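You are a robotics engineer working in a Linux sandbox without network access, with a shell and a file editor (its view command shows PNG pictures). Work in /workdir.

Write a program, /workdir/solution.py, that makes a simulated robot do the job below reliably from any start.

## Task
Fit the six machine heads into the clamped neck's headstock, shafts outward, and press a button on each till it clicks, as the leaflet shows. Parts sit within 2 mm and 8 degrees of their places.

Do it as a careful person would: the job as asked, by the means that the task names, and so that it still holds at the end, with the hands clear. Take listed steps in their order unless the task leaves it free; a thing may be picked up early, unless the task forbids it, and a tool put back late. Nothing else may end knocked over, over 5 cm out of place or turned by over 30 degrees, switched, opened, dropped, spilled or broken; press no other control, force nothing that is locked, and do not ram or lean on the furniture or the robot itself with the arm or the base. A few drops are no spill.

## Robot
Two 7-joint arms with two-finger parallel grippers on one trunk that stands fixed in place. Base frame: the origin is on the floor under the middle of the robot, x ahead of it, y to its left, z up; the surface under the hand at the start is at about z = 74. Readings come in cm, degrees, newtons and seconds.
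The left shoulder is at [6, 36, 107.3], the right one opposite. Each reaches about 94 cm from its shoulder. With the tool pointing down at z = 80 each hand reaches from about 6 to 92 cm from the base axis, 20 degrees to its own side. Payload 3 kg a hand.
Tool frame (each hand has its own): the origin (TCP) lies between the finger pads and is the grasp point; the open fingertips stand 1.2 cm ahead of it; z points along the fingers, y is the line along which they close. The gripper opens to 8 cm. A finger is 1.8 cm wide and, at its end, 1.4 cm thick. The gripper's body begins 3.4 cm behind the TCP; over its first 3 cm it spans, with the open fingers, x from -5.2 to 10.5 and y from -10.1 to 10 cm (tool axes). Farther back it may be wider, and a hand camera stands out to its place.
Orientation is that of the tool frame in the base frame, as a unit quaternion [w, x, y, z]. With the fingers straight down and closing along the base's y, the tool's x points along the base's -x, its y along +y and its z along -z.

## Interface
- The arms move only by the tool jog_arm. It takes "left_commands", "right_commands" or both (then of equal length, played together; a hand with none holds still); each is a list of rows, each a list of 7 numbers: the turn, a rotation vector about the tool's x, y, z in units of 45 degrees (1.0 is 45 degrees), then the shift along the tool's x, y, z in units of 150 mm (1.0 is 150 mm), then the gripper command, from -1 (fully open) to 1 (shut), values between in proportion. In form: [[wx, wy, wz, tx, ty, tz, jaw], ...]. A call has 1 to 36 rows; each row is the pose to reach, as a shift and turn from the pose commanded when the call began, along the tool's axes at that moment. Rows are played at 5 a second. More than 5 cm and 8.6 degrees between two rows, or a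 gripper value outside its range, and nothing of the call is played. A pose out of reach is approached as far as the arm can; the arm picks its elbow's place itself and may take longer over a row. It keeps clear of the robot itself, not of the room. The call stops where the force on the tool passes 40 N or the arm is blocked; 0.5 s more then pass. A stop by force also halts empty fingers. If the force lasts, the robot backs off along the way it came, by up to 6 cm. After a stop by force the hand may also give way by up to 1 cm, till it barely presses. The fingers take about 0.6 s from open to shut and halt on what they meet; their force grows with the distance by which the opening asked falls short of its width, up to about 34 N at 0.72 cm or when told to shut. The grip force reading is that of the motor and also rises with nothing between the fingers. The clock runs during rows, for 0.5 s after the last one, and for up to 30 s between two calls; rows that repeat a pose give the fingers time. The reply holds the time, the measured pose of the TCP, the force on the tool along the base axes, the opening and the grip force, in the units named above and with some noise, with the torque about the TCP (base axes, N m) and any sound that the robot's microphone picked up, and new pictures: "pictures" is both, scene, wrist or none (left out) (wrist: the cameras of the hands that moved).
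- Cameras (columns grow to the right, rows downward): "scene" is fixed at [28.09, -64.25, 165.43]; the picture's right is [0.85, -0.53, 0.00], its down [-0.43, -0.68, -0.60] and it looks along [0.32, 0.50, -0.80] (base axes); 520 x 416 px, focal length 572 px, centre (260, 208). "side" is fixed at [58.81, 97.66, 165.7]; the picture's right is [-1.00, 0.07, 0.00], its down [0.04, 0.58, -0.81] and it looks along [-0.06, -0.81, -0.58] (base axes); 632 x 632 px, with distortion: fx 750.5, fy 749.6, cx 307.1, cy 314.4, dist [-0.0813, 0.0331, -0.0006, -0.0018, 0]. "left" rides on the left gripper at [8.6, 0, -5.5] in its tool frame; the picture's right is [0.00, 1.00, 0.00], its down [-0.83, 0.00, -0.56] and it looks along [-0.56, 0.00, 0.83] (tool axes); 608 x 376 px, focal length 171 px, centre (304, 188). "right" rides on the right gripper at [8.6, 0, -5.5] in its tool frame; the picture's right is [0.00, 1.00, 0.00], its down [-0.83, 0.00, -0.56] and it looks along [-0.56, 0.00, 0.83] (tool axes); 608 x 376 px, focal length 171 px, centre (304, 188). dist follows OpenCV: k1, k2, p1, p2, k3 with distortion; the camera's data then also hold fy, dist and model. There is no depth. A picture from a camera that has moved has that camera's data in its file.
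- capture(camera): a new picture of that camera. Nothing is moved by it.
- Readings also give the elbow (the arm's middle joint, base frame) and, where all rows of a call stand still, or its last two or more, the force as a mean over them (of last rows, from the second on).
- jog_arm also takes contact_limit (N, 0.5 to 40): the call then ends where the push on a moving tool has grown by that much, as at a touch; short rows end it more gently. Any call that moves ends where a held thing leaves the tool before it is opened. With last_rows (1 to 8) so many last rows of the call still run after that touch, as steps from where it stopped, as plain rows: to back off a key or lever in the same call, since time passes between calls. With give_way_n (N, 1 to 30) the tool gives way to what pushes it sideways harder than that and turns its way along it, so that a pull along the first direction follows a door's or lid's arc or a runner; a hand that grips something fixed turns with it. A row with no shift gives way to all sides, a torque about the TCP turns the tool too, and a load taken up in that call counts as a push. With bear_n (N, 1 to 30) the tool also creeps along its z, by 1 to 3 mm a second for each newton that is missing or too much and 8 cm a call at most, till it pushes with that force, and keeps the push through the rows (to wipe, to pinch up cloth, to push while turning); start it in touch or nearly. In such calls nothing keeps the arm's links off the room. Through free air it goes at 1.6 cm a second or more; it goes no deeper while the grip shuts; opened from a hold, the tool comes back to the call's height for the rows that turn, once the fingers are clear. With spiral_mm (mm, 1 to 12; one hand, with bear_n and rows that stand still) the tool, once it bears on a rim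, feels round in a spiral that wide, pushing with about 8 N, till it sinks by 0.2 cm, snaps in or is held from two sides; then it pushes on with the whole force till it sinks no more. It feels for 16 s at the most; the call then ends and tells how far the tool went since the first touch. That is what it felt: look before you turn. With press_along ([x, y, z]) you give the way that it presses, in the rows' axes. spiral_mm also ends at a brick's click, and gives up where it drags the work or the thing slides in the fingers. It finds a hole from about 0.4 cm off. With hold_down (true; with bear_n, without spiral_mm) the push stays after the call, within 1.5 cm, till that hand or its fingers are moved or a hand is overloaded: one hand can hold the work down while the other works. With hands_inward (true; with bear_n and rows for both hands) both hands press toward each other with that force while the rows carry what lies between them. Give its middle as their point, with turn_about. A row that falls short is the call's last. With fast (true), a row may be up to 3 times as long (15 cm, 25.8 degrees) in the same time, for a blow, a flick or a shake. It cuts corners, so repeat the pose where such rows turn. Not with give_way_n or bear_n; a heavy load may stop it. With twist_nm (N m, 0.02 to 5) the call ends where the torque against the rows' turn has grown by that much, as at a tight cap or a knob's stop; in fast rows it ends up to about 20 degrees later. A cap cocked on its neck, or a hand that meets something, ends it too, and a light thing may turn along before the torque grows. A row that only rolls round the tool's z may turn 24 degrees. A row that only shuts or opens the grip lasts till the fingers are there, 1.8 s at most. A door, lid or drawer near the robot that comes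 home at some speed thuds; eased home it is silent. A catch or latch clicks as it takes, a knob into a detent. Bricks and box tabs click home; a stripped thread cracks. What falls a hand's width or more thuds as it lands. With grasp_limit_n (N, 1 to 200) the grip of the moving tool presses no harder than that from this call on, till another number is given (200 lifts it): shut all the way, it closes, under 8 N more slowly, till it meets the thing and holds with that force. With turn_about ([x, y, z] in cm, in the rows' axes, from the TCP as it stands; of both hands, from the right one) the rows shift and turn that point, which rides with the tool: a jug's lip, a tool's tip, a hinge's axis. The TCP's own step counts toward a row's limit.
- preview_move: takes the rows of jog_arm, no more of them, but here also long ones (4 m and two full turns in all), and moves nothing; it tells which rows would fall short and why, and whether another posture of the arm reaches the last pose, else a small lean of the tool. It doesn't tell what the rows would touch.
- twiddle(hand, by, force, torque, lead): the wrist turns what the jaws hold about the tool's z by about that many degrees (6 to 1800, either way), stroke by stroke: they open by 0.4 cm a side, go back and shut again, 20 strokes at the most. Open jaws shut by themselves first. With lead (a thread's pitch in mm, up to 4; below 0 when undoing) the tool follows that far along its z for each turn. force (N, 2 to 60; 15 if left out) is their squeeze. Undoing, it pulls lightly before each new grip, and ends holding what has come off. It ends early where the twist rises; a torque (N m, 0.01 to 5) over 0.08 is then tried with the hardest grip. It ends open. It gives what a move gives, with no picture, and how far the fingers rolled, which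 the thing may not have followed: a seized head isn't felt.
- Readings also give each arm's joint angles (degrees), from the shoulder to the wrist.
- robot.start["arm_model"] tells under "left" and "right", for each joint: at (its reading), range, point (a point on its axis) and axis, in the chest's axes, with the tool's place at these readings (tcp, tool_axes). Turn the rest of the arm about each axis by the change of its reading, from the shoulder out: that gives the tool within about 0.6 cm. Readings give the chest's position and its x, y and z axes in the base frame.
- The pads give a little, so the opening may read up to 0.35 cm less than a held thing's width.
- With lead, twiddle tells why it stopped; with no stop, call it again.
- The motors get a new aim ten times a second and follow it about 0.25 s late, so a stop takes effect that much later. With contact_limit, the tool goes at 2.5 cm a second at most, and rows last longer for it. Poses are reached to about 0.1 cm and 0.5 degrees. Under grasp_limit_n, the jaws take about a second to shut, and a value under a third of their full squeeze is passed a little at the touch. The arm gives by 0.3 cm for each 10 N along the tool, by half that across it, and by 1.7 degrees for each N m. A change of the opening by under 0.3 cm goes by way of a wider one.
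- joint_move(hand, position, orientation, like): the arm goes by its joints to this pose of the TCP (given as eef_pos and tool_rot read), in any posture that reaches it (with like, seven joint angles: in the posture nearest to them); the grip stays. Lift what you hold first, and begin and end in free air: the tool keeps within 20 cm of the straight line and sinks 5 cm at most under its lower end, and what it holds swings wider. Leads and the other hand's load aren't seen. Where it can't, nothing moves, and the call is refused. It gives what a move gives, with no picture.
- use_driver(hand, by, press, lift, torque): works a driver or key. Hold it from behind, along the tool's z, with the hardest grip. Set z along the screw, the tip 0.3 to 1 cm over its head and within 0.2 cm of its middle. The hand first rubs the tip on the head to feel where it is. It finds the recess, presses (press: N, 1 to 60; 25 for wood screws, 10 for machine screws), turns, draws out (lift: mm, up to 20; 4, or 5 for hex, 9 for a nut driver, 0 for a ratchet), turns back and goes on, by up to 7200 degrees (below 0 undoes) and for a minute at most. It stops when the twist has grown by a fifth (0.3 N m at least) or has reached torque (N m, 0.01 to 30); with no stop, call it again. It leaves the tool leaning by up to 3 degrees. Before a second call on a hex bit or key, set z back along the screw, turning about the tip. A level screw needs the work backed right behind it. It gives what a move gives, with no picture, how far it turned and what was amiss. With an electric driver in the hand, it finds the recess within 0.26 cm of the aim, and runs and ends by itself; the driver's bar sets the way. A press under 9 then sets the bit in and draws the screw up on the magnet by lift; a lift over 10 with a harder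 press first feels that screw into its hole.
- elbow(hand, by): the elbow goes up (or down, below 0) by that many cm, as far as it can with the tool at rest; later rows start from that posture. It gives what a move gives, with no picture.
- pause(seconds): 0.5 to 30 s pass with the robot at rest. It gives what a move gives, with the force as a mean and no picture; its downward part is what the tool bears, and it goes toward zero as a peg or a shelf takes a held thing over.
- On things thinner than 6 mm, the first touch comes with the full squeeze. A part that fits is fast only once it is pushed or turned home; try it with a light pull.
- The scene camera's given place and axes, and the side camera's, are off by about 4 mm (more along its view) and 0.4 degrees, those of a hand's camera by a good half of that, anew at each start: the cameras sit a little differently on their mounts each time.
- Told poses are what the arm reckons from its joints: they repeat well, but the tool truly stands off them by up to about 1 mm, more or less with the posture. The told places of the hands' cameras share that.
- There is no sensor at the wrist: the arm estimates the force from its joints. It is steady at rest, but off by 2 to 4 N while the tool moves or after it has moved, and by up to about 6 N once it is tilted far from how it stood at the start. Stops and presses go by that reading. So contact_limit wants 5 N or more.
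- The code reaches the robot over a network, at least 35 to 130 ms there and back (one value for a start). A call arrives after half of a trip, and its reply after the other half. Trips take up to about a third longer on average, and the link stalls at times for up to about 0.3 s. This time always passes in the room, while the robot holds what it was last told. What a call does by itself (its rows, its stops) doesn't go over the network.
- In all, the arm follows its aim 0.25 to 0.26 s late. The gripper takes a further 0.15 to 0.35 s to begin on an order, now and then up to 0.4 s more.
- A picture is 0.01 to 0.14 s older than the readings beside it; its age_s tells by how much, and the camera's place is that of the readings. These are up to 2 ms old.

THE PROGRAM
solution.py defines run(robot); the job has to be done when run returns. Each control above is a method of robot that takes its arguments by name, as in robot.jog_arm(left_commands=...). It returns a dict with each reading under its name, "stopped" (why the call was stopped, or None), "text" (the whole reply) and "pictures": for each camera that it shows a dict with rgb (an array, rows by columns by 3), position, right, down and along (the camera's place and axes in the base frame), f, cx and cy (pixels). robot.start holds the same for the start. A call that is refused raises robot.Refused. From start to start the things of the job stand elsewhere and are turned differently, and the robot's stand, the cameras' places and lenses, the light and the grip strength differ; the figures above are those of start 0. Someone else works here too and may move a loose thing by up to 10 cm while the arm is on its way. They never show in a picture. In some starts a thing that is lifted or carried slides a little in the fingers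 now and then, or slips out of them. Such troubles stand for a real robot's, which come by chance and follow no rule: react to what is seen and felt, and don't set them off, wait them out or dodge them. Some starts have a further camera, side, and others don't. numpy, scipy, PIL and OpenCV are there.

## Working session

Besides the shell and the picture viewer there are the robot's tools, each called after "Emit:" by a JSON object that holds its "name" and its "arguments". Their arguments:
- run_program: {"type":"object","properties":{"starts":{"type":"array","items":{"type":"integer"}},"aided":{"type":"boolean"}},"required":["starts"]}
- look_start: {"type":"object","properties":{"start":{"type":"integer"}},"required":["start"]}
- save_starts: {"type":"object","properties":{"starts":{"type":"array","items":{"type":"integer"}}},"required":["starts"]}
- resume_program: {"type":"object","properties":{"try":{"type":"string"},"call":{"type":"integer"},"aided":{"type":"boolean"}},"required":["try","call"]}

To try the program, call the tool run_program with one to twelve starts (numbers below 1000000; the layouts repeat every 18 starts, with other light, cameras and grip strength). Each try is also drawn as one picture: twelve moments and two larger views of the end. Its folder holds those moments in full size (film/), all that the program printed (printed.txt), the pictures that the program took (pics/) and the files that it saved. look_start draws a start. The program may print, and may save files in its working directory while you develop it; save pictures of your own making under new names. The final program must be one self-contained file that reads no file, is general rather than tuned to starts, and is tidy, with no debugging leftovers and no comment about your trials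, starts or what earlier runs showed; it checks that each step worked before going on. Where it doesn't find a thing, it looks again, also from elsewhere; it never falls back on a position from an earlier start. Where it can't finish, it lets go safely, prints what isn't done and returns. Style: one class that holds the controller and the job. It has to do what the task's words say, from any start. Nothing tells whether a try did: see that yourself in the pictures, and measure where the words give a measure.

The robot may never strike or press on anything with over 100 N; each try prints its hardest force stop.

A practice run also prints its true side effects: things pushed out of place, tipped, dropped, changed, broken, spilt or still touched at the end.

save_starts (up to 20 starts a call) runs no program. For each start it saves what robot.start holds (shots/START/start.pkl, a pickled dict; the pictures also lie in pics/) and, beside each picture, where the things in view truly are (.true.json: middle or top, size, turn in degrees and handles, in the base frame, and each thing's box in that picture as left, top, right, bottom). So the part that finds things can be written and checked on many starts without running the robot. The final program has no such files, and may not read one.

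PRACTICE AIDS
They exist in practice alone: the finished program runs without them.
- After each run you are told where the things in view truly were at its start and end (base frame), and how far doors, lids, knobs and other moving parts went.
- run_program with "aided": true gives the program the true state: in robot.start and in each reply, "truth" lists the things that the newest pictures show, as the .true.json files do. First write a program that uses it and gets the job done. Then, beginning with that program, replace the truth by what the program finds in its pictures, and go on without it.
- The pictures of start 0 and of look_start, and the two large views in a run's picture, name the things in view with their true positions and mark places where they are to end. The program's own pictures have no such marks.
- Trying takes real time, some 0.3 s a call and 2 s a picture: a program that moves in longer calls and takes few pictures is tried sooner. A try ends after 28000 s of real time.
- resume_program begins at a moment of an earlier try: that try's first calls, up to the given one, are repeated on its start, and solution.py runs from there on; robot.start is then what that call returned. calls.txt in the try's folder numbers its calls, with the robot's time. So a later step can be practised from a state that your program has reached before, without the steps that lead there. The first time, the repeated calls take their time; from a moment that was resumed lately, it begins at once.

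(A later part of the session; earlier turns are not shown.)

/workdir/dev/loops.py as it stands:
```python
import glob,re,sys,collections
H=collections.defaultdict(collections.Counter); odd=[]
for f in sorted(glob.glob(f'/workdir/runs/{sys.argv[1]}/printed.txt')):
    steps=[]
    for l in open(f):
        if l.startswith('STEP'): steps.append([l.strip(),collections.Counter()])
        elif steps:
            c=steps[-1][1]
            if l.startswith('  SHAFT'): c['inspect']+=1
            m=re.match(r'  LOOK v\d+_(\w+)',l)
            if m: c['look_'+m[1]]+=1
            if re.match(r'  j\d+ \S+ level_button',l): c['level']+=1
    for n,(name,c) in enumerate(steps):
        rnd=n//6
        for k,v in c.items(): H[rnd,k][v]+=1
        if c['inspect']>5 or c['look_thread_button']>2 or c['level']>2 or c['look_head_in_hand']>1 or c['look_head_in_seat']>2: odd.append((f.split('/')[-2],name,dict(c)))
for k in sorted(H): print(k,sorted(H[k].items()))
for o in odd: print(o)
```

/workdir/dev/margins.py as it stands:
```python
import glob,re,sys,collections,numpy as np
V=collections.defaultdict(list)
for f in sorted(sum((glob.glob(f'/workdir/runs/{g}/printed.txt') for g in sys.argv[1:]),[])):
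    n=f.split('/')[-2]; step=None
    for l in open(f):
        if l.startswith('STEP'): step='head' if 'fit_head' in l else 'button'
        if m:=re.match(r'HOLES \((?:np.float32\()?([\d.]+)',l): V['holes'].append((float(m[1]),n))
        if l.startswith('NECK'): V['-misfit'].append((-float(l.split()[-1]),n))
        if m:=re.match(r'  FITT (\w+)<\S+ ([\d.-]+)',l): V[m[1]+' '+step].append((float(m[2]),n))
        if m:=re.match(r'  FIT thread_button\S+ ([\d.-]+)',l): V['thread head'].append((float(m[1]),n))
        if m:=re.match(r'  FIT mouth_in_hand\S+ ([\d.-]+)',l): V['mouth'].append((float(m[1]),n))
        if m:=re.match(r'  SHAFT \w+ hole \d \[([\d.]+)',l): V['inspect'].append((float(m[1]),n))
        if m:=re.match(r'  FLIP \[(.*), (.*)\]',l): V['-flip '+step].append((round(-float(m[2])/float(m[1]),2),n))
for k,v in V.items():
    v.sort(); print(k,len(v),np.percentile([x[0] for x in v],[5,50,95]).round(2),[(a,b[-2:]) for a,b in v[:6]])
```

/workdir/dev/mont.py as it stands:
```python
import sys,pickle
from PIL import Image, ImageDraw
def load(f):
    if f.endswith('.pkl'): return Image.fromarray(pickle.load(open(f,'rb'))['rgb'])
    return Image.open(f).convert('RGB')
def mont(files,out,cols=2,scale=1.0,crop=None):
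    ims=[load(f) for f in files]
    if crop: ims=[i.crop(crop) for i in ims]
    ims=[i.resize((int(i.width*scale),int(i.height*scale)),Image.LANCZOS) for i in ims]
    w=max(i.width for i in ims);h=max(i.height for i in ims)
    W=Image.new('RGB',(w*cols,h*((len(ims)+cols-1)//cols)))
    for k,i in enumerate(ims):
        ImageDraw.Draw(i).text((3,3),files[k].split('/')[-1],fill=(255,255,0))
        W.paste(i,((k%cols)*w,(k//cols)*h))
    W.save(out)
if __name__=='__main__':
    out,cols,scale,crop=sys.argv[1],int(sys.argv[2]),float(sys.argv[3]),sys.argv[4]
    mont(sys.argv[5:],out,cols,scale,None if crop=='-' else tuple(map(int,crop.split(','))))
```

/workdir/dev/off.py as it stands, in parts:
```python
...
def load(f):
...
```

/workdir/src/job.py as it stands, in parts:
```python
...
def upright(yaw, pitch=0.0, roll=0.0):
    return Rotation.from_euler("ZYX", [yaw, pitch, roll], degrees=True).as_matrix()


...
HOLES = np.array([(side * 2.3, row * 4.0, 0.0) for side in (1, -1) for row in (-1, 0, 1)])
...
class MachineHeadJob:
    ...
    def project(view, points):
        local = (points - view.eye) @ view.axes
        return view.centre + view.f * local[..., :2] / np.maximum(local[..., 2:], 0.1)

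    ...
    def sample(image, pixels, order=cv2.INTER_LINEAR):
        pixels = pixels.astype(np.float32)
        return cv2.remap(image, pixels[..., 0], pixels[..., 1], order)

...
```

```bash
cd /workdir; ls shots | tr '\n' ' '; ls shots/1000 shots/1000/pics; cat > dev/light.py <<'EOF'
import glob,pickle,numpy as np,cv2,os
rows={}
for f in glob.glob('/workdir/runs/*/v001_find_headstock.pkl'):
    n=int(f.split('start')[1].split('/')[0]); im=pickle.load(open(f,'rb'))['rgb'][:200,100:500].astype(float)
    rows[n]=(np.median(im.reshape(-1,3),0), (im.min(2)>250).mean(), np.median(abs(cv2.Laplacian(im[...,1],-1))))
for n,r in sorted(rows.items(),key=lambda x:x[1][0].sum()): print(n,r[0].astype(int),round(r[1],2),r[2],end=' | ')
EOF
python dev/light.py
```

```text
0 1 10 1000 1001 1002 1003 1004 1005 1006 1007 1008 1009 1010 1011 1012 1013 1014 1015 1016 1017 1018 1019 11 12 13 14 15 16 17 2 3 4 5 6 7 8 9 shots/1000:
pics
start.pkl

shots/1000/pics:
000_left.json
000_left.png
000_left.true.json
000_right.json
000_right.png
000_right.true.json
000_scene.json
000_scene.png
000_scene.true.json
000_side.json
000_side.png
000_side.true.json
24 [74 81 68] 0.0 2.0 | 15 [68 86 77] 0.0 2.0 | 1 [70 89 81] 0.0 3.0 | 26 [78 90 76] 0.0 2.0 | 55 [79 90 78] 0.0 2.0 | 22 [76 93 82] 0.0 4.0 | 36 [76 93 83] 0.0 2.0 | 58 [81 93 79] 0.0 3.0 | 35 [79 94 81] 0.0 2.0 | 46 [80 95 80] 0.0 2.0 | 40 [78 94 85] 0.0 5.0 | 50 [81 97 86] 0.0 5.0 | 7 [80 97 88] 0.0 6.0 | 23 [78 97 92] 0.0 2.0 | 16 [79 99 90] 0.0 2.0 | 30 [81 99 90] 0.0 3.0 | 43 [86 98 86] 0.0 2.0 | 31 [ 83 102  91] 0.0 5.0 | 54 [ 82 102  93] 0.0 4.0 | 38 [ 80 102  96] 0.0 3.0 | 59 [ 90 101  88] 0.0 4.0 | 56 [ 85 102  93] 0.0 2.0 | 18 [ 86 103  92] 0.0 2.0 | 21 [ 80 105  97] 0.0 6.0 | 29 [ 86 103  94] 0.0 3.0 | 32 [ 86 105  93] 0.0 4.0 |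 37 [ 88 103  95] 0.0 3.0 | 39 [ 89 106  94] 0.0 5.0 | 5 [ 94 107  91] 0.0 3.0 | 8 [ 93 108  92] 0.0 5.0 | 41 [ 89 108  96] 0.0 4.0 | 20 [ 87 108  99] 0.0 3.0 | 2 [ 90 107  97] 0.0 3.0 | 13 [ 89 109 100] 0.0 5.0 | 47 [ 90 109  99] 0.0 3.0 | 53 [ 91 108  99] 0.0 2.0 | 14 [ 96 112  92] 0.0 5.0 | 9 [ 93 110  97] 0.0 2.0 | 3 [ 93 111  97] 0.0 4.0 | 6 [ 85 110 107] 0.0 3.0 | 25 [ 91 112 100] 0.0 3.0 | 19 [ 94 111  98] 0.0 4.0 | 27 [ 92 112  99] 0.0 5.0 | 10 [ 94 115 101] 0.0 3.0 | 34 [ 98 113 100] 0.0 2.0 | 0 [ 98 114  99] 0.0 4.0 | 49 [ 91 116 111] 0.0 3.0 | 48 [100 118 103] 0.0 3.0 | 44 [100 117 105] 0.0 3.0 | 51 [102 118 103] 0.0 4.0 | 12 [103 123 107] 0.0 3.0 | 11 [103 125 107] 0.0 4.0 | 17 [100 122 113] 0.0 3.0 | 42 [101 124 111] 0.0 5.0 | 45 [101 123 115] 0.0 5.0 | 57 [105 125 111] 0.0 5.0 | 28 [108 132 115] 0.0 4.0 | 4 [114 136 120] 0.0 5.0 | 33 [125 137 116] 0.0 5.0 | 52 [216 251 217] 0.1 3.0 | 
```

```bash
cd /workdir; cat > dev/light2.py <<'EOF'
import glob,numpy as np,cv2,sys
from PIL import Image
rows=[]
for d in glob.glob('/workdir/shots/*'):
    n=int(d.split('/')[-1])
    if n<int(sys.argv[1]): continue
    m=[np.median(np.array(Image.open(f'{d}/pics/000_{c}.png').convert('RGB'))[:200,100:500].reshape(-1,3),0).astype(int) for c in ('left','right','scene')]
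    rows.append((m[0].sum(),n,m))
rows.sort(key=lambda r:r[0]); print(len(rows))
for r in rows[:4]+rows[-5:]: print(r[1],*r[2])
EOF
python dev/light2.py 1000; ls runs/038_start52/pics | head -4; python dev/mont.py view/a.png 3 0.8 - runs/038_start52/film/00*.png runs/038_start52/film/11*.png runs/038_start53/film/00*.png $(ls runs/038_start52/v*head_in_hand* | head -1) $(ls runs/038_start52/v*inspect* | tail -1) $(ls runs/038_start52/v*sightings* | tail -1)
```

```text
20
1014 [82 91 77] [ 94 108  93] [127 113  96]
1006 [89 89 73] [83 93 80] [150 134 111]
1018 [82 95 83] [ 97 117 106] [114 122 123]
1005 [81 99 87] [ 89 112 104] [133 132 123]
1002 [ 95 113  98] [ 84 100  90] [101 120 114]
1016 [100 121 105] [ 88 105  97] [138 122 106]
1013 [107 123 113] [120 147 138] [143 142 133]
1004 [102 129 121] [101 129 126] [140 142 135]
1011 [121 140 121] [ 98 107  93] [154 128 108]
000_left.json
000_left.png
000_right.json
000_right.png
```

View /workdir/view/a.png

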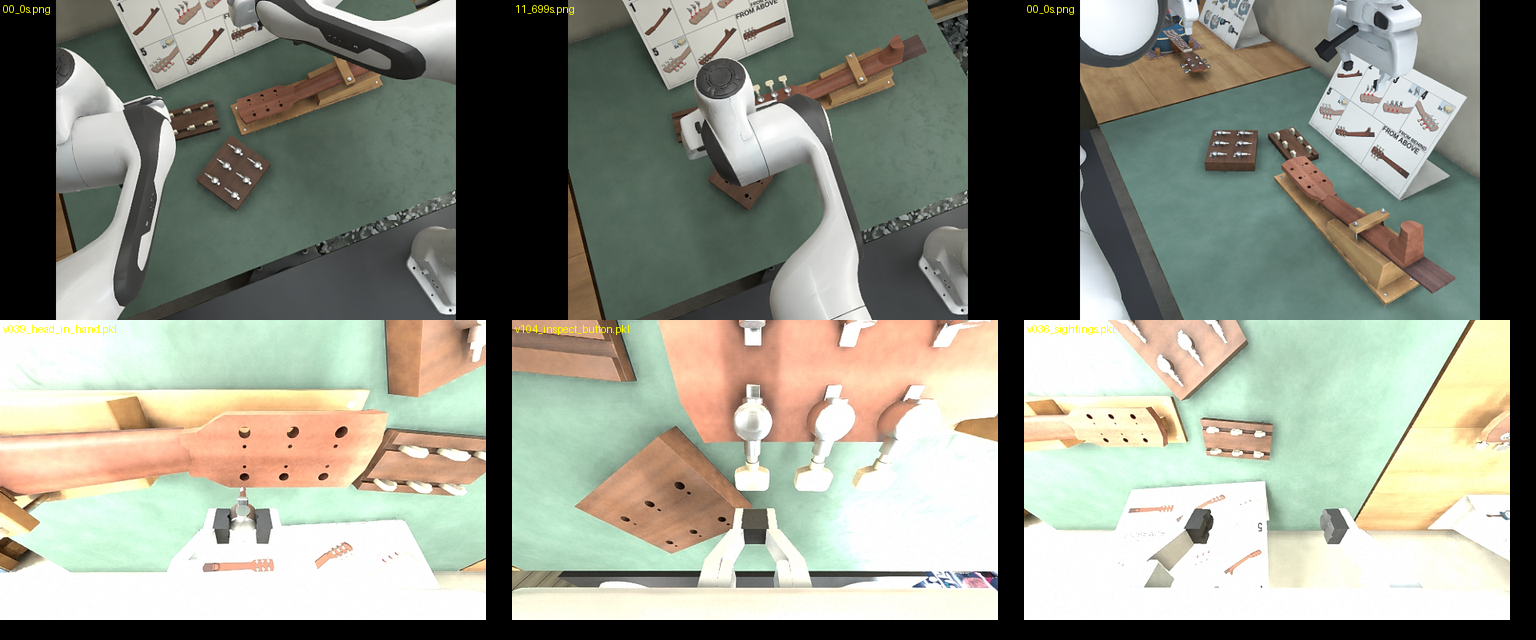

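```bash
cd /workdir; python dev/mont.py view/a.png 2 0.7 - runs/038_start52/pics/000_left.png runs/038_start52/pics/000_right.png shots/16/pics/000_left.png shots/16/pics/000_right.png; cat runs/038_start52/pics/000_left.json | head -c 600; python - <<'EOF'
import glob,numpy as np
from PIL import Image
R=[]
for f in glob.glob('/workdir/runs/0[23]*/pics/000_[lr]*.png')+glob.glob('/workdir/shots/*/pics/000_[lr]*.png'):
    im=np.array(Image.open(f).convert('RGB'))
    R.append((round(float(im.mean()),0),int(im[-12:,200:400].mean()),f.split('/')[3]+f[-9:-4]))
R=sorted(set(R)); print(len(R),R[:5],R[-8:])
EOF
```

```text
{"position": [42.15, 26.08, 116.66], "right": [0.0011, 1.0, 0.0003], "down": [0.8268, -0.0011, 0.5625], "along": [0.5625, -0.0003, -0.8268], "f": 170.8, "cx": 304.0, "cy": 188.0, "age_s": 0.026}184 [(69.0, 81, '1012right'), (87.0, 107, '5right'), (91.0, 119, '038_start58_left'), (94.0, 119, '031_start40_left'), (95.0, 111, '029_start24_left')] [(138.0, 157, '029_start33right'), (141.0, 171, '17_left'), (141.0, 186, '11right'), (142.0, 181, '0_left'), (143.0, 204, '031_start45right'), (145.0, 166, '1013right'), (147.0, 181, '1011_left'), (223.0, 254, '038_start52_left')]
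```

View /workdir/view/a.png

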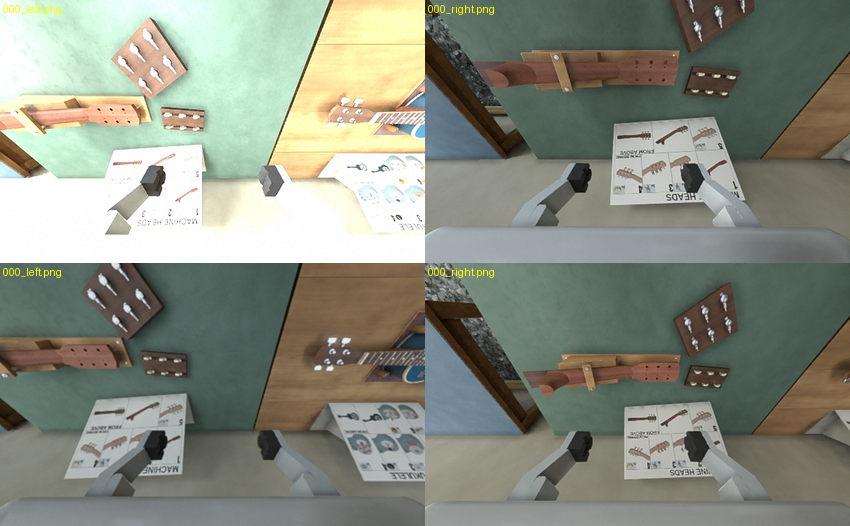

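Emit:
{"name": "save_starts", "arguments": {"starts": [1020,1021,1022,1023,1024,1025,1026,1027,1028,1029,1030,1031,1032,1033,1034,1035,1036,1037,1038,1039]}}

```text
shots/1020: start.pkl, pics/000_scene.true.json, pics/000_right.true.json, pics/000_left.true.json, pics/000_side.true.json
shots/1021: start.pkl, pics/000_scene.true.json, pics/000_right.true.json, pics/000_left.true.json, pics/000_side.true.json
shots/1022: start.pkl, pics/000_scene.true.json, pics/000_right.true.json, pics/000_left.true.json, pics/000_side.true.json
shots/1023: start.pkl, pics/000_scene.true.json, pics/000_right.true.json, pics/000_left.true.json, pics/000_side.true.json
shots/1024: start.pkl, pics/000_scene.true.json, pics/000_right.true.json, pics/000_left.true.json, pics/000_side.true.json
shots/1025: start.pkl, pics/000_scene.true.json, pics/000_right.true.json, pics/000_left.true.json, pics/000_side.true.json
shots/1026: start.pkl, pics/000_scene.true.json, pics/000_right.true.json, pics/000_left.true.json, pics/000_side.true.json
shots/1027: start.pkl, pics/000_scene.true.json, pics/000_right.true.json, pics/000_left.true.json, pics/000_side.true.json
shots/1028: start.pkl, pics/000_scene.true.json, pics/000_right.true.json, pics/000_left.true.json, pics/000_side.true.json
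shots/1029: start.pkl, pics/000_scene.true.json, pics/000_right.true.json, pics/000_left.true.json, pics/000_side.true.json
shots/1030: start.pkl, pics/000_scene.true.json, pics/000_right.true.json, pics/000_left.true.json, pics/000_side.true.json
shots/1031: start.pkl, pics/000_scene.true.json, pics/000_right.true.json, pics/000_left.true.json, pics/000_side.true.json
shots/1032: start.pkl, pics/000_scene.true.json, pics/000_right.true.json, pics/000_left.true.json, pics/000_side.true.json
shots/1033: start.pkl, pics/000_scene.true.json, pics/000_right.true.json, pics/000_left.true.json, pics/000_side.true.json
shots/1034: start.pkl, pics/000_scene.true.json, pics/000_right.true.json, pics/000_left.true.json, pics/000_side.true.json
shots/1035: start.pkl, pics/000_scene.true.json, pics/000_right.true.json, pics/000_left.true.json, pics/000_side.true.json
shots/1036: start.pkl, pics/000_scene.true.json, pics/000_right.true.json, pics/000_left.true.json, pics/000_side.true.json
shots/1037: start.pkl, pics/000_scene.true.json, pics/000_right.true.json, pics/000_left.true.json, pics/000_side.true.json
shots/1038: start.pkl, pics/000_scene.true.json, pics/000_right.true.json, pics/000_left.true.json, pics/000_side.true.json
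shots/1039: start.pkl, pics/000_scene.true.json, pics/000_right.true.json, pics/000_left.true.json, pics/000_side.true.json
```

Emit:
{"name": "save_starts", "arguments": {"starts": [1040,1041,1042,1043,1044,1045,1046,1047,1048,1049,1050,1051,1052,1053,1054,1055,1056,1057,1058,1059]}}

```text
shots/1040: start.pkl, pics/000_scene.true.json, pics/000_right.true.json, pics/000_left.true.json, pics/000_side.true.json
shots/1041: start.pkl, pics/000_scene.true.json, pics/000_right.true.json, pics/000_left.true.json, pics/000_side.true.json
shots/1042: start.pkl, pics/000_scene.true.json, pics/000_right.true.json, pics/000_left.true.json, pics/000_side.true.json
shots/1043: start.pkl, pics/000_scene.true.json, pics/000_right.true.json, pics/000_left.true.json, pics/000_side.true.json
shots/1044: start.pkl, pics/000_scene.true.json, pics/000_right.true.json, pics/000_left.true.json, pics/000_side.true.json
shots/1045: start.pkl, pics/000_scene.true.json, pics/000_right.true.json, pics/000_left.true.json, pics/000_side.true.json
shots/1046: start.pkl, pics/000_scene.true.json, pics/000_right.true.json, pics/000_left.true.json, pics/000_side.true.json
shots/1047: start.pkl, pics/000_scene.true.json, pics/000_right.true.json, pics/000_left.true.json, pics/000_side.true.json
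shots/1048: start.pkl, pics/000_scene.true.json, pics/000_right.true.json, pics/000_left.true.json, pics/000_side.true.json
shots/1049: start.pkl, pics/000_scene.true.json, pics/000_right.true.json, pics/000_left.true.json, pics/000_side.true.json
shots/1050: start.pkl, pics/000_scene.true.json, pics/000_right.true.json, pics/000_left.true.json, pics/000_side.true.json
shots/1051: start.pkl, pics/000_scene.true.json, pics/000_right.true.json, pics/000_left.true.json, pics/000_side.true.json
shots/1052: start.pkl, pics/000_scene.true.json, pics/000_right.true.json, pics/000_left.true.json, pics/000_side.true.json
shots/1053: start.pkl, pics/000_scene.true.json, pics/000_right.true.json, pics/000_left.true.json, pics/000_side.true.json
shots/1054: start.pkl, pics/000_scene.true.json, pics/000_right.true.json, pics/000_left.true.json, pics/000_side.true.json
shots/1055: start.pkl, pics/000_scene.true.json, pics/000_right.true.json, pics/000_left.true.json, pics/000_side.true.json
shots/1056: start.pkl, pics/000_scene.true.json, pics/000_right.true.json, pics/000_left.true.json, pics/000_side.true.json
shots/1057: start.pkl, pics/000_scene.true.json, pics/000_right.true.json, pics/000_left.true.json, pics/000_side.true.json
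shots/1058: start.pkl, pics/000_scene.true.json, pics/000_right.true.json, pics/000_left.true.json, pics/000_side.true.json
shots/1059: start.pkl, pics/000_scene.true.json, pics/000_right.true.json, pics/000_left.true.json, pics/000_side.true.json
```

Emit:
{"name": "save_starts", "arguments": {"starts": [1060,1061,1062,1063,1064,1065,1066,1067,1068,1069,1070,1071,1072,1073,1074,1075,1076,1077,1078,1079]}}

```text
shots/1060: start.pkl, pics/000_scene.true.json, pics/000_right.true.json, pics/000_left.true.json, pics/000_side.true.json
shots/1061: start.pkl, pics/000_scene.true.json, pics/000_right.true.json, pics/000_left.true.json, pics/000_side.true.json
shots/1062: start.pkl, pics/000_scene.true.json, pics/000_right.true.json, pics/000_left.true.json, pics/000_side.true.json
shots/1063: start.pkl, pics/000_scene.true.json, pics/000_right.true.json, pics/000_left.true.json, pics/000_side.true.json
shots/1064: start.pkl, pics/000_scene.true.json, pics/000_right.true.json, pics/000_left.true.json, pics/000_side.true.json
shots/1065: start.pkl, pics/000_scene.true.json, pics/000_right.true.json, pics/000_left.true.json, pics/000_side.true.json
shots/1066: start.pkl, pics/000_scene.true.json, pics/000_right.true.json, pics/000_left.true.json, pics/000_side.true.json
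shots/1067: start.pkl, pics/000_scene.true.json, pics/000_right.true.json, pics/000_left.true.json, pics/000_side.true.json
shots/1068: start.pkl, pics/000_scene.true.json, pics/000_right.true.json, pics/000_left.true.json, pics/000_side.true.json
shots/1069: start.pkl, pics/000_scene.true.json, pics/000_right.true.json, pics/000_left.true.json, pics/000_side.true.json
shots/1070: start.pkl, pics/000_scene.true.json, pics/000_right.true.json, pics/000_left.true.json, pics/000_side.true.json
shots/1071: start.pkl, pics/000_scene.true.json, pics/000_right.true.json, pics/000_left.true.json, pics/000_side.true.json
shots/1072: start.pkl, pics/000_scene.true.json, pics/000_right.true.json, pics/000_left.true.json, pics/000_side.true.json
shots/1073: start.pkl, pics/000_scene.true.json, pics/000_right.true.json, pics/000_left.true.json, pics/000_side.true.json
shots/1074: start.pkl, pics/000_scene.true.json, pics/000_right.true.json, pics/000_left.true.json, pics/000_side.true.json
shots/1075: start.pkl, pics/000_scene.true.json, pics/000_right.true.json, pics/000_left.true.json, pics/000_side.true.json
shots/1076: start.pkl, pics/000_scene.true.json, pics/000_right.true.json, pics/000_left.true.json, pics/000_side.true.json
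shots/1077: start.pkl, pics/000_scene.true.json, pics/000_right.true.json, pics/000_left.true.json, pics/000_side.true.json
shots/1078: start.pkl, pics/000_scene.true.json, pics/000_right.true.json, pics/000_left.true.json, pics/000_side.true.json
shots/1079: start.pkl, pics/000_scene.true.json, pics/000_right.true.json, pics/000_left.true.json, pics/000_side.true.json
```

Emit:
{"name": "save_starts", "arguments": {"starts": [1080,1081,1082,1083,1084,1085,1086,1087,1088,1089,1090,1091,1092,1093,1094,1095,1096,1097,1098,1099]}}

```text
shots/1080: start.pkl, pics/000_scene.true.json, pics/000_right.true.json, pics/000_left.true.json, pics/000_side.true.json
shots/1081: start.pkl, pics/000_scene.true.json, pics/000_right.true.json, pics/000_left.true.json, pics/000_side.true.json
shots/1082: start.pkl, pics/000_scene.true.json, pics/000_right.true.json, pics/000_left.true.json, pics/000_side.true.json
shots/1083: start.pkl, pics/000_scene.true.json, pics/000_right.true.json, pics/000_left.true.json, pics/000_side.true.json
shots/1084: start.pkl, pics/000_scene.true.json, pics/000_right.true.json, pics/000_left.true.json, pics/000_side.true.json
shots/1085: start.pkl, pics/000_scene.true.json, pics/000_right.true.json, pics/000_left.true.json, pics/000_side.true.json
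shots/1086: start.pkl, pics/000_scene.true.json, pics/000_right.true.json, pics/000_left.true.json, pics/000_side.true.json
shots/1087: start.pkl, pics/000_scene.true.json, pics/000_right.true.json, pics/000_left.true.json, pics/000_side.true.json
shots/1088: start.pkl, pics/000_scene.true.json, pics/000_right.true.json, pics/000_left.true.json, pics/000_side.true.json
shots/1089: start.pkl, pics/000_scene.true.json, pics/000_right.true.json, pics/000_left.true.json, pics/000_side.true.json
shots/1090: start.pkl, pics/000_scene.true.json, pics/000_right.true.json, pics/000_left.true.json, pics/000_side.true.json
shots/1091: start.pkl, pics/000_scene.true.json, pics/000_right.true.json, pics/000_left.true.json, pics/000_side.true.json
shots/1092: start.pkl, pics/000_scene.true.json, pics/000_right.true.json, pics/000_left.true.json, pics/000_side.true.json
shots/1093: start.pkl, pics/000_scene.true.json, pics/000_right.true.json, pics/000_left.true.json, pics/000_side.true.json
shots/1094: start.pkl, pics/000_scene.true.json, pics/000_right.true.json, pics/000_left.true.json, pics/000_side.true.json
shots/1095: start.pkl, pics/000_scene.true.json, pics/000_right.true.json, pics/000_left.true.json, pics/000_side.true.json
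shots/1096: start.pkl, pics/000_scene.true.json, pics/000_right.true.json, pics/000_left.true.json, pics/000_side.true.json
shots/1097: start.pkl, pics/000_scene.true.json, pics/000_right.true.json, pics/000_left.true.json, pics/000_side.true.json
shots/1098: start.pkl, pics/000_scene.true.json, pics/000_right.true.json, pics/000_left.true.json, pics/000_side.true.json
shots/1099: start.pkl, pics/000_scene.true.json, pics/000_right.true.json, pics/000_left.true.json, pics/000_side.true.json
```

```bash
cd /workdir; cat > dev/light2.py <<'EOF'
import glob,numpy as np,cv2
from PIL import Image
for c in ('left','right','scene','side'):
    R=[]
    for f in glob.glob(f'/workdir/shots/*/pics/000_{c}.png'):
        im=np.array(Image.open(f).convert('RGB')).astype(np.float32); n=f.split('/')[3]
        g=im[...,1]; gr=np.hypot(cv2.Sobel(g,-1,1,0),cv2.Sobel(g,-1,0,1))
        R.append((int(im.mean()),n,round(float(np.percentile(gr,99.5)/im.mean()),2),round(float(np.median(abs(cv2.Laplacian(g,-1)))/im.mean()*100),1),round(float(im[...,0].mean()/im[...,2].mean()),2)))
    print(c,len(R))
    for k,name in ((0,'mean'),(2,'sharp'),(3,'noise'),(4,'r/b')):
        S=sorted(R,key=lambda r:r[k]); 
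        if c=='left' or k==0: print('  ',name,[(r[k],r[1]) for r in S[:4]],S[len(S)//2][k],[(r[k],r[1]) for r in S[-4:]])
EOF
python dev/light2.py
```

```text
left 118
   mean [(90, '1070'), (92, '1027'), (93, '1029'), (93, '1031')] 113 [(147, '1021'), (149, '1022'), (152, '1025'), (173, '1054')]
   sharp [(2.59, '4'), (2.78, '1088'), (2.85, '11'), (2.87, '1018')] 4.17 [(5.59, '1046'), (5.81, '1072'), (5.89, '1075'), (6.0, '1015')]
   noise [(1.2, '1054'), (1.4, '1037'), (1.6, '1060'), (1.7, '1008')] 3.5 [(5.7, '1024'), (5.7, '1075'), (5.7, '1017'), (6.1, '1087')]
   r/b [(0.91, '6'), (0.95, '1020'), (0.96, '1031'), (0.98, '1058')] 1.1 [(1.23, '1006'), (1.25, '1094'), (1.26, '14'), (1.39, '1040')]
right 118
   mean [(68, '1012'), (87, '5'), (87, '1074'), (94, '1040')] 112 [(141, '11'), (141, '1054'), (145, '1013'), (149, '1047')]
scene 118
   mean [(86, '1087'), (87, '1080'), (91, '1049'), (92, '1073')] 111 [(141, '1054'), (142, '1075'), (144, '1072'), (152, '1059')]
side 118
   mean [(87, '1049'), (91, '1091'), (91, '1098'), (92, '1012')] 112 [(133, '1031'), (133, '1042'), (136, '1096'), (140, '1021')]
```

```bash
cd /workdir; cat > dev/hp.py <<'EOF'
from off import *
import re
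def pattern(J, view, height, mode, half=30.0, cell=0.125):
    steps = np.arange(-half, half, cell)
    grid = np.stack(np.broadcast_arrays(view.place[0] + steps[:, None], view.place[1] + steps, height), -1)
    top = J.sample(view.rgb, J.project(view, grid), cv2.INTER_CUBIC)
    radius = np.hypot(*np.mgrid[-8:9, -8:9]) * cell
    if mode == 0:
        inner, ring = (cv2.filter2D(top, -1, (mask / mask.sum()).astype(np.float32)) for mask in (radius < 0.35, (radius > 0.7) & (radius < 0.95)))
        red = np.clip((ring[..., 0] / (ring[..., 1] + 1) - 1.1) / 0.15, 0, 1)
        d = np.clip(1 - inner[..., 0] / (ring[..., 0] + 1), 0, 0.5) * red
    else:
        top = cv2.GaussianBlur(top, (0, 0), 1.2)
        ring = cv2.erode(top, np.uint8((radius > 0.7) & (radius < 0.85)))
        red = np.clip((ring[..., 0] / (ring[..., 1] + 1) - 0.9) / 0.1, 0, 1) if mode == 2 else 1
        d = np.clip(1 - top[..., 0] / (ring[..., 0] + 1), 0, 0.5) * red
    dark = np.sqrt(cv2.dilate(d, np.ones((3, 3))))
    best = 0
    for yaw in np.arange(-90.0, 90.0, 4.0) + 2:
        shifts = np.round(HOLES @ upright(yaw).T / cell).astype(int)
        best = np.maximum(best, cv2.GaussianBlur(sum(np.roll(dark, -s[:2], (0, 1)) for s in shifts) / 6, (0, 0), 0.8))
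    return best, grid
files = {int(f.split('start')[1].split('/')[0]): f for f in sorted(glob.glob('/workdir/runs/*/v001_find_headstock.pkl'))}
fs = [files[k] for k in sorted(files)][::2] + ['/workdir/runs/038_start52/v007_find_headstock.pkl', '/workdir/runs/038_start52/v013_find_headstock.pkl']
res = {}
for f in fs:
    t = [l for l in open(f.rsplit('/', 1)[0] + '/printed.txt') if l.startswith('NECK')][-1]
    c = np.array(t[6:].split(']')[0].split(), float)[:3]
    J, v = load(f); rgb = v.rgb
    for g in (1,) if '52' in f[-40:-20] else (0.55, 1, 2.3, 3):
        v.rgb = np.clip(rgb * g, 0, 255).round()
        for mode in (0, 1, 2):
            s, grid = pattern(J, v, 80.2, mode)
            d = norm(grid - c, axis=2)
            res.setdefault((mode, '52' if '52' in f[-40:-20] else g), []).append((s[d < 1].max(), s[d > 6].max(), s[(d > 1.5)].max()))
for k in sorted(res, key=str):
    r = np.array(res[k]); print(k, len(r), 'true min/med', r[:, 0].min().round(2), np.median(r[:, 0]).round(2), 'false max', r[:, 1].max().round(2), 'wrong', (r[:, 2] > r[:, 0]).sum(), 'min gap', (r[:, 0] - r[:, 2]).min().round(2))
EOF
cd dev; time python hp.py
```

```text
(0, '52') 3 true min/med 0.0 0.09 false max 0.54 wrong 2 min gap -0.48
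(0, 0.55) 29 true min/med 0.68 0.71 false max 0.67 wrong 0 min gap 0.02
(0, 1) 29 true min/med 0.67 0.71 false max 0.67 wrong 0 min gap 0.02
(0, 2.3) 29 true min/med 0.0 0.1 false max 0.67 wrong 27 min gap -0.59
(0, 3) 29 true min/med 0.0 0.0 false max 0.66 wrong 29 min gap -0.61
(1, '52') 3 true min/med 0.63 0.71 false max 0.71 wrong 3 min gap -0.08
(1, 0.55) 29 true min/med 0.66 0.71 false max 0.71 wrong 29 min gap -0.05
(1, 1) 29 true min/med 0.66 0.71 false max 0.71 wrong 29 min gap -0.05
(1, 2.3) 29 true min/med 0.45 0.71 false max 0.71 wrong 29 min gap -0.26
(1, 3) 29 true min/med 0.23 0.69 false max 0.71 wrong 29 min gap -0.48
(2, '52') 3 true min/med 0.63 0.71 false max 0.36 wrong 0 min gap 0.19
(2, 0.55) 29 true min/med 0.66 0.71 false max 0.44 wrong 0 min gap 0.18
(2, 1) 29 true min/med 0.66 0.71 false max 0.42 wrong 0 min gap 0.18
(2, 2.3) 29 true min/med 0.45 0.71 false max 0.41 wrong 0 min gap 0.12
(2, 3) 29 true min/med 0.23 0.69 false max 0.4 wrong 1 min gap -0.03
real	0m42.962s
user	0m42.970s
sys	0m0.866s
```

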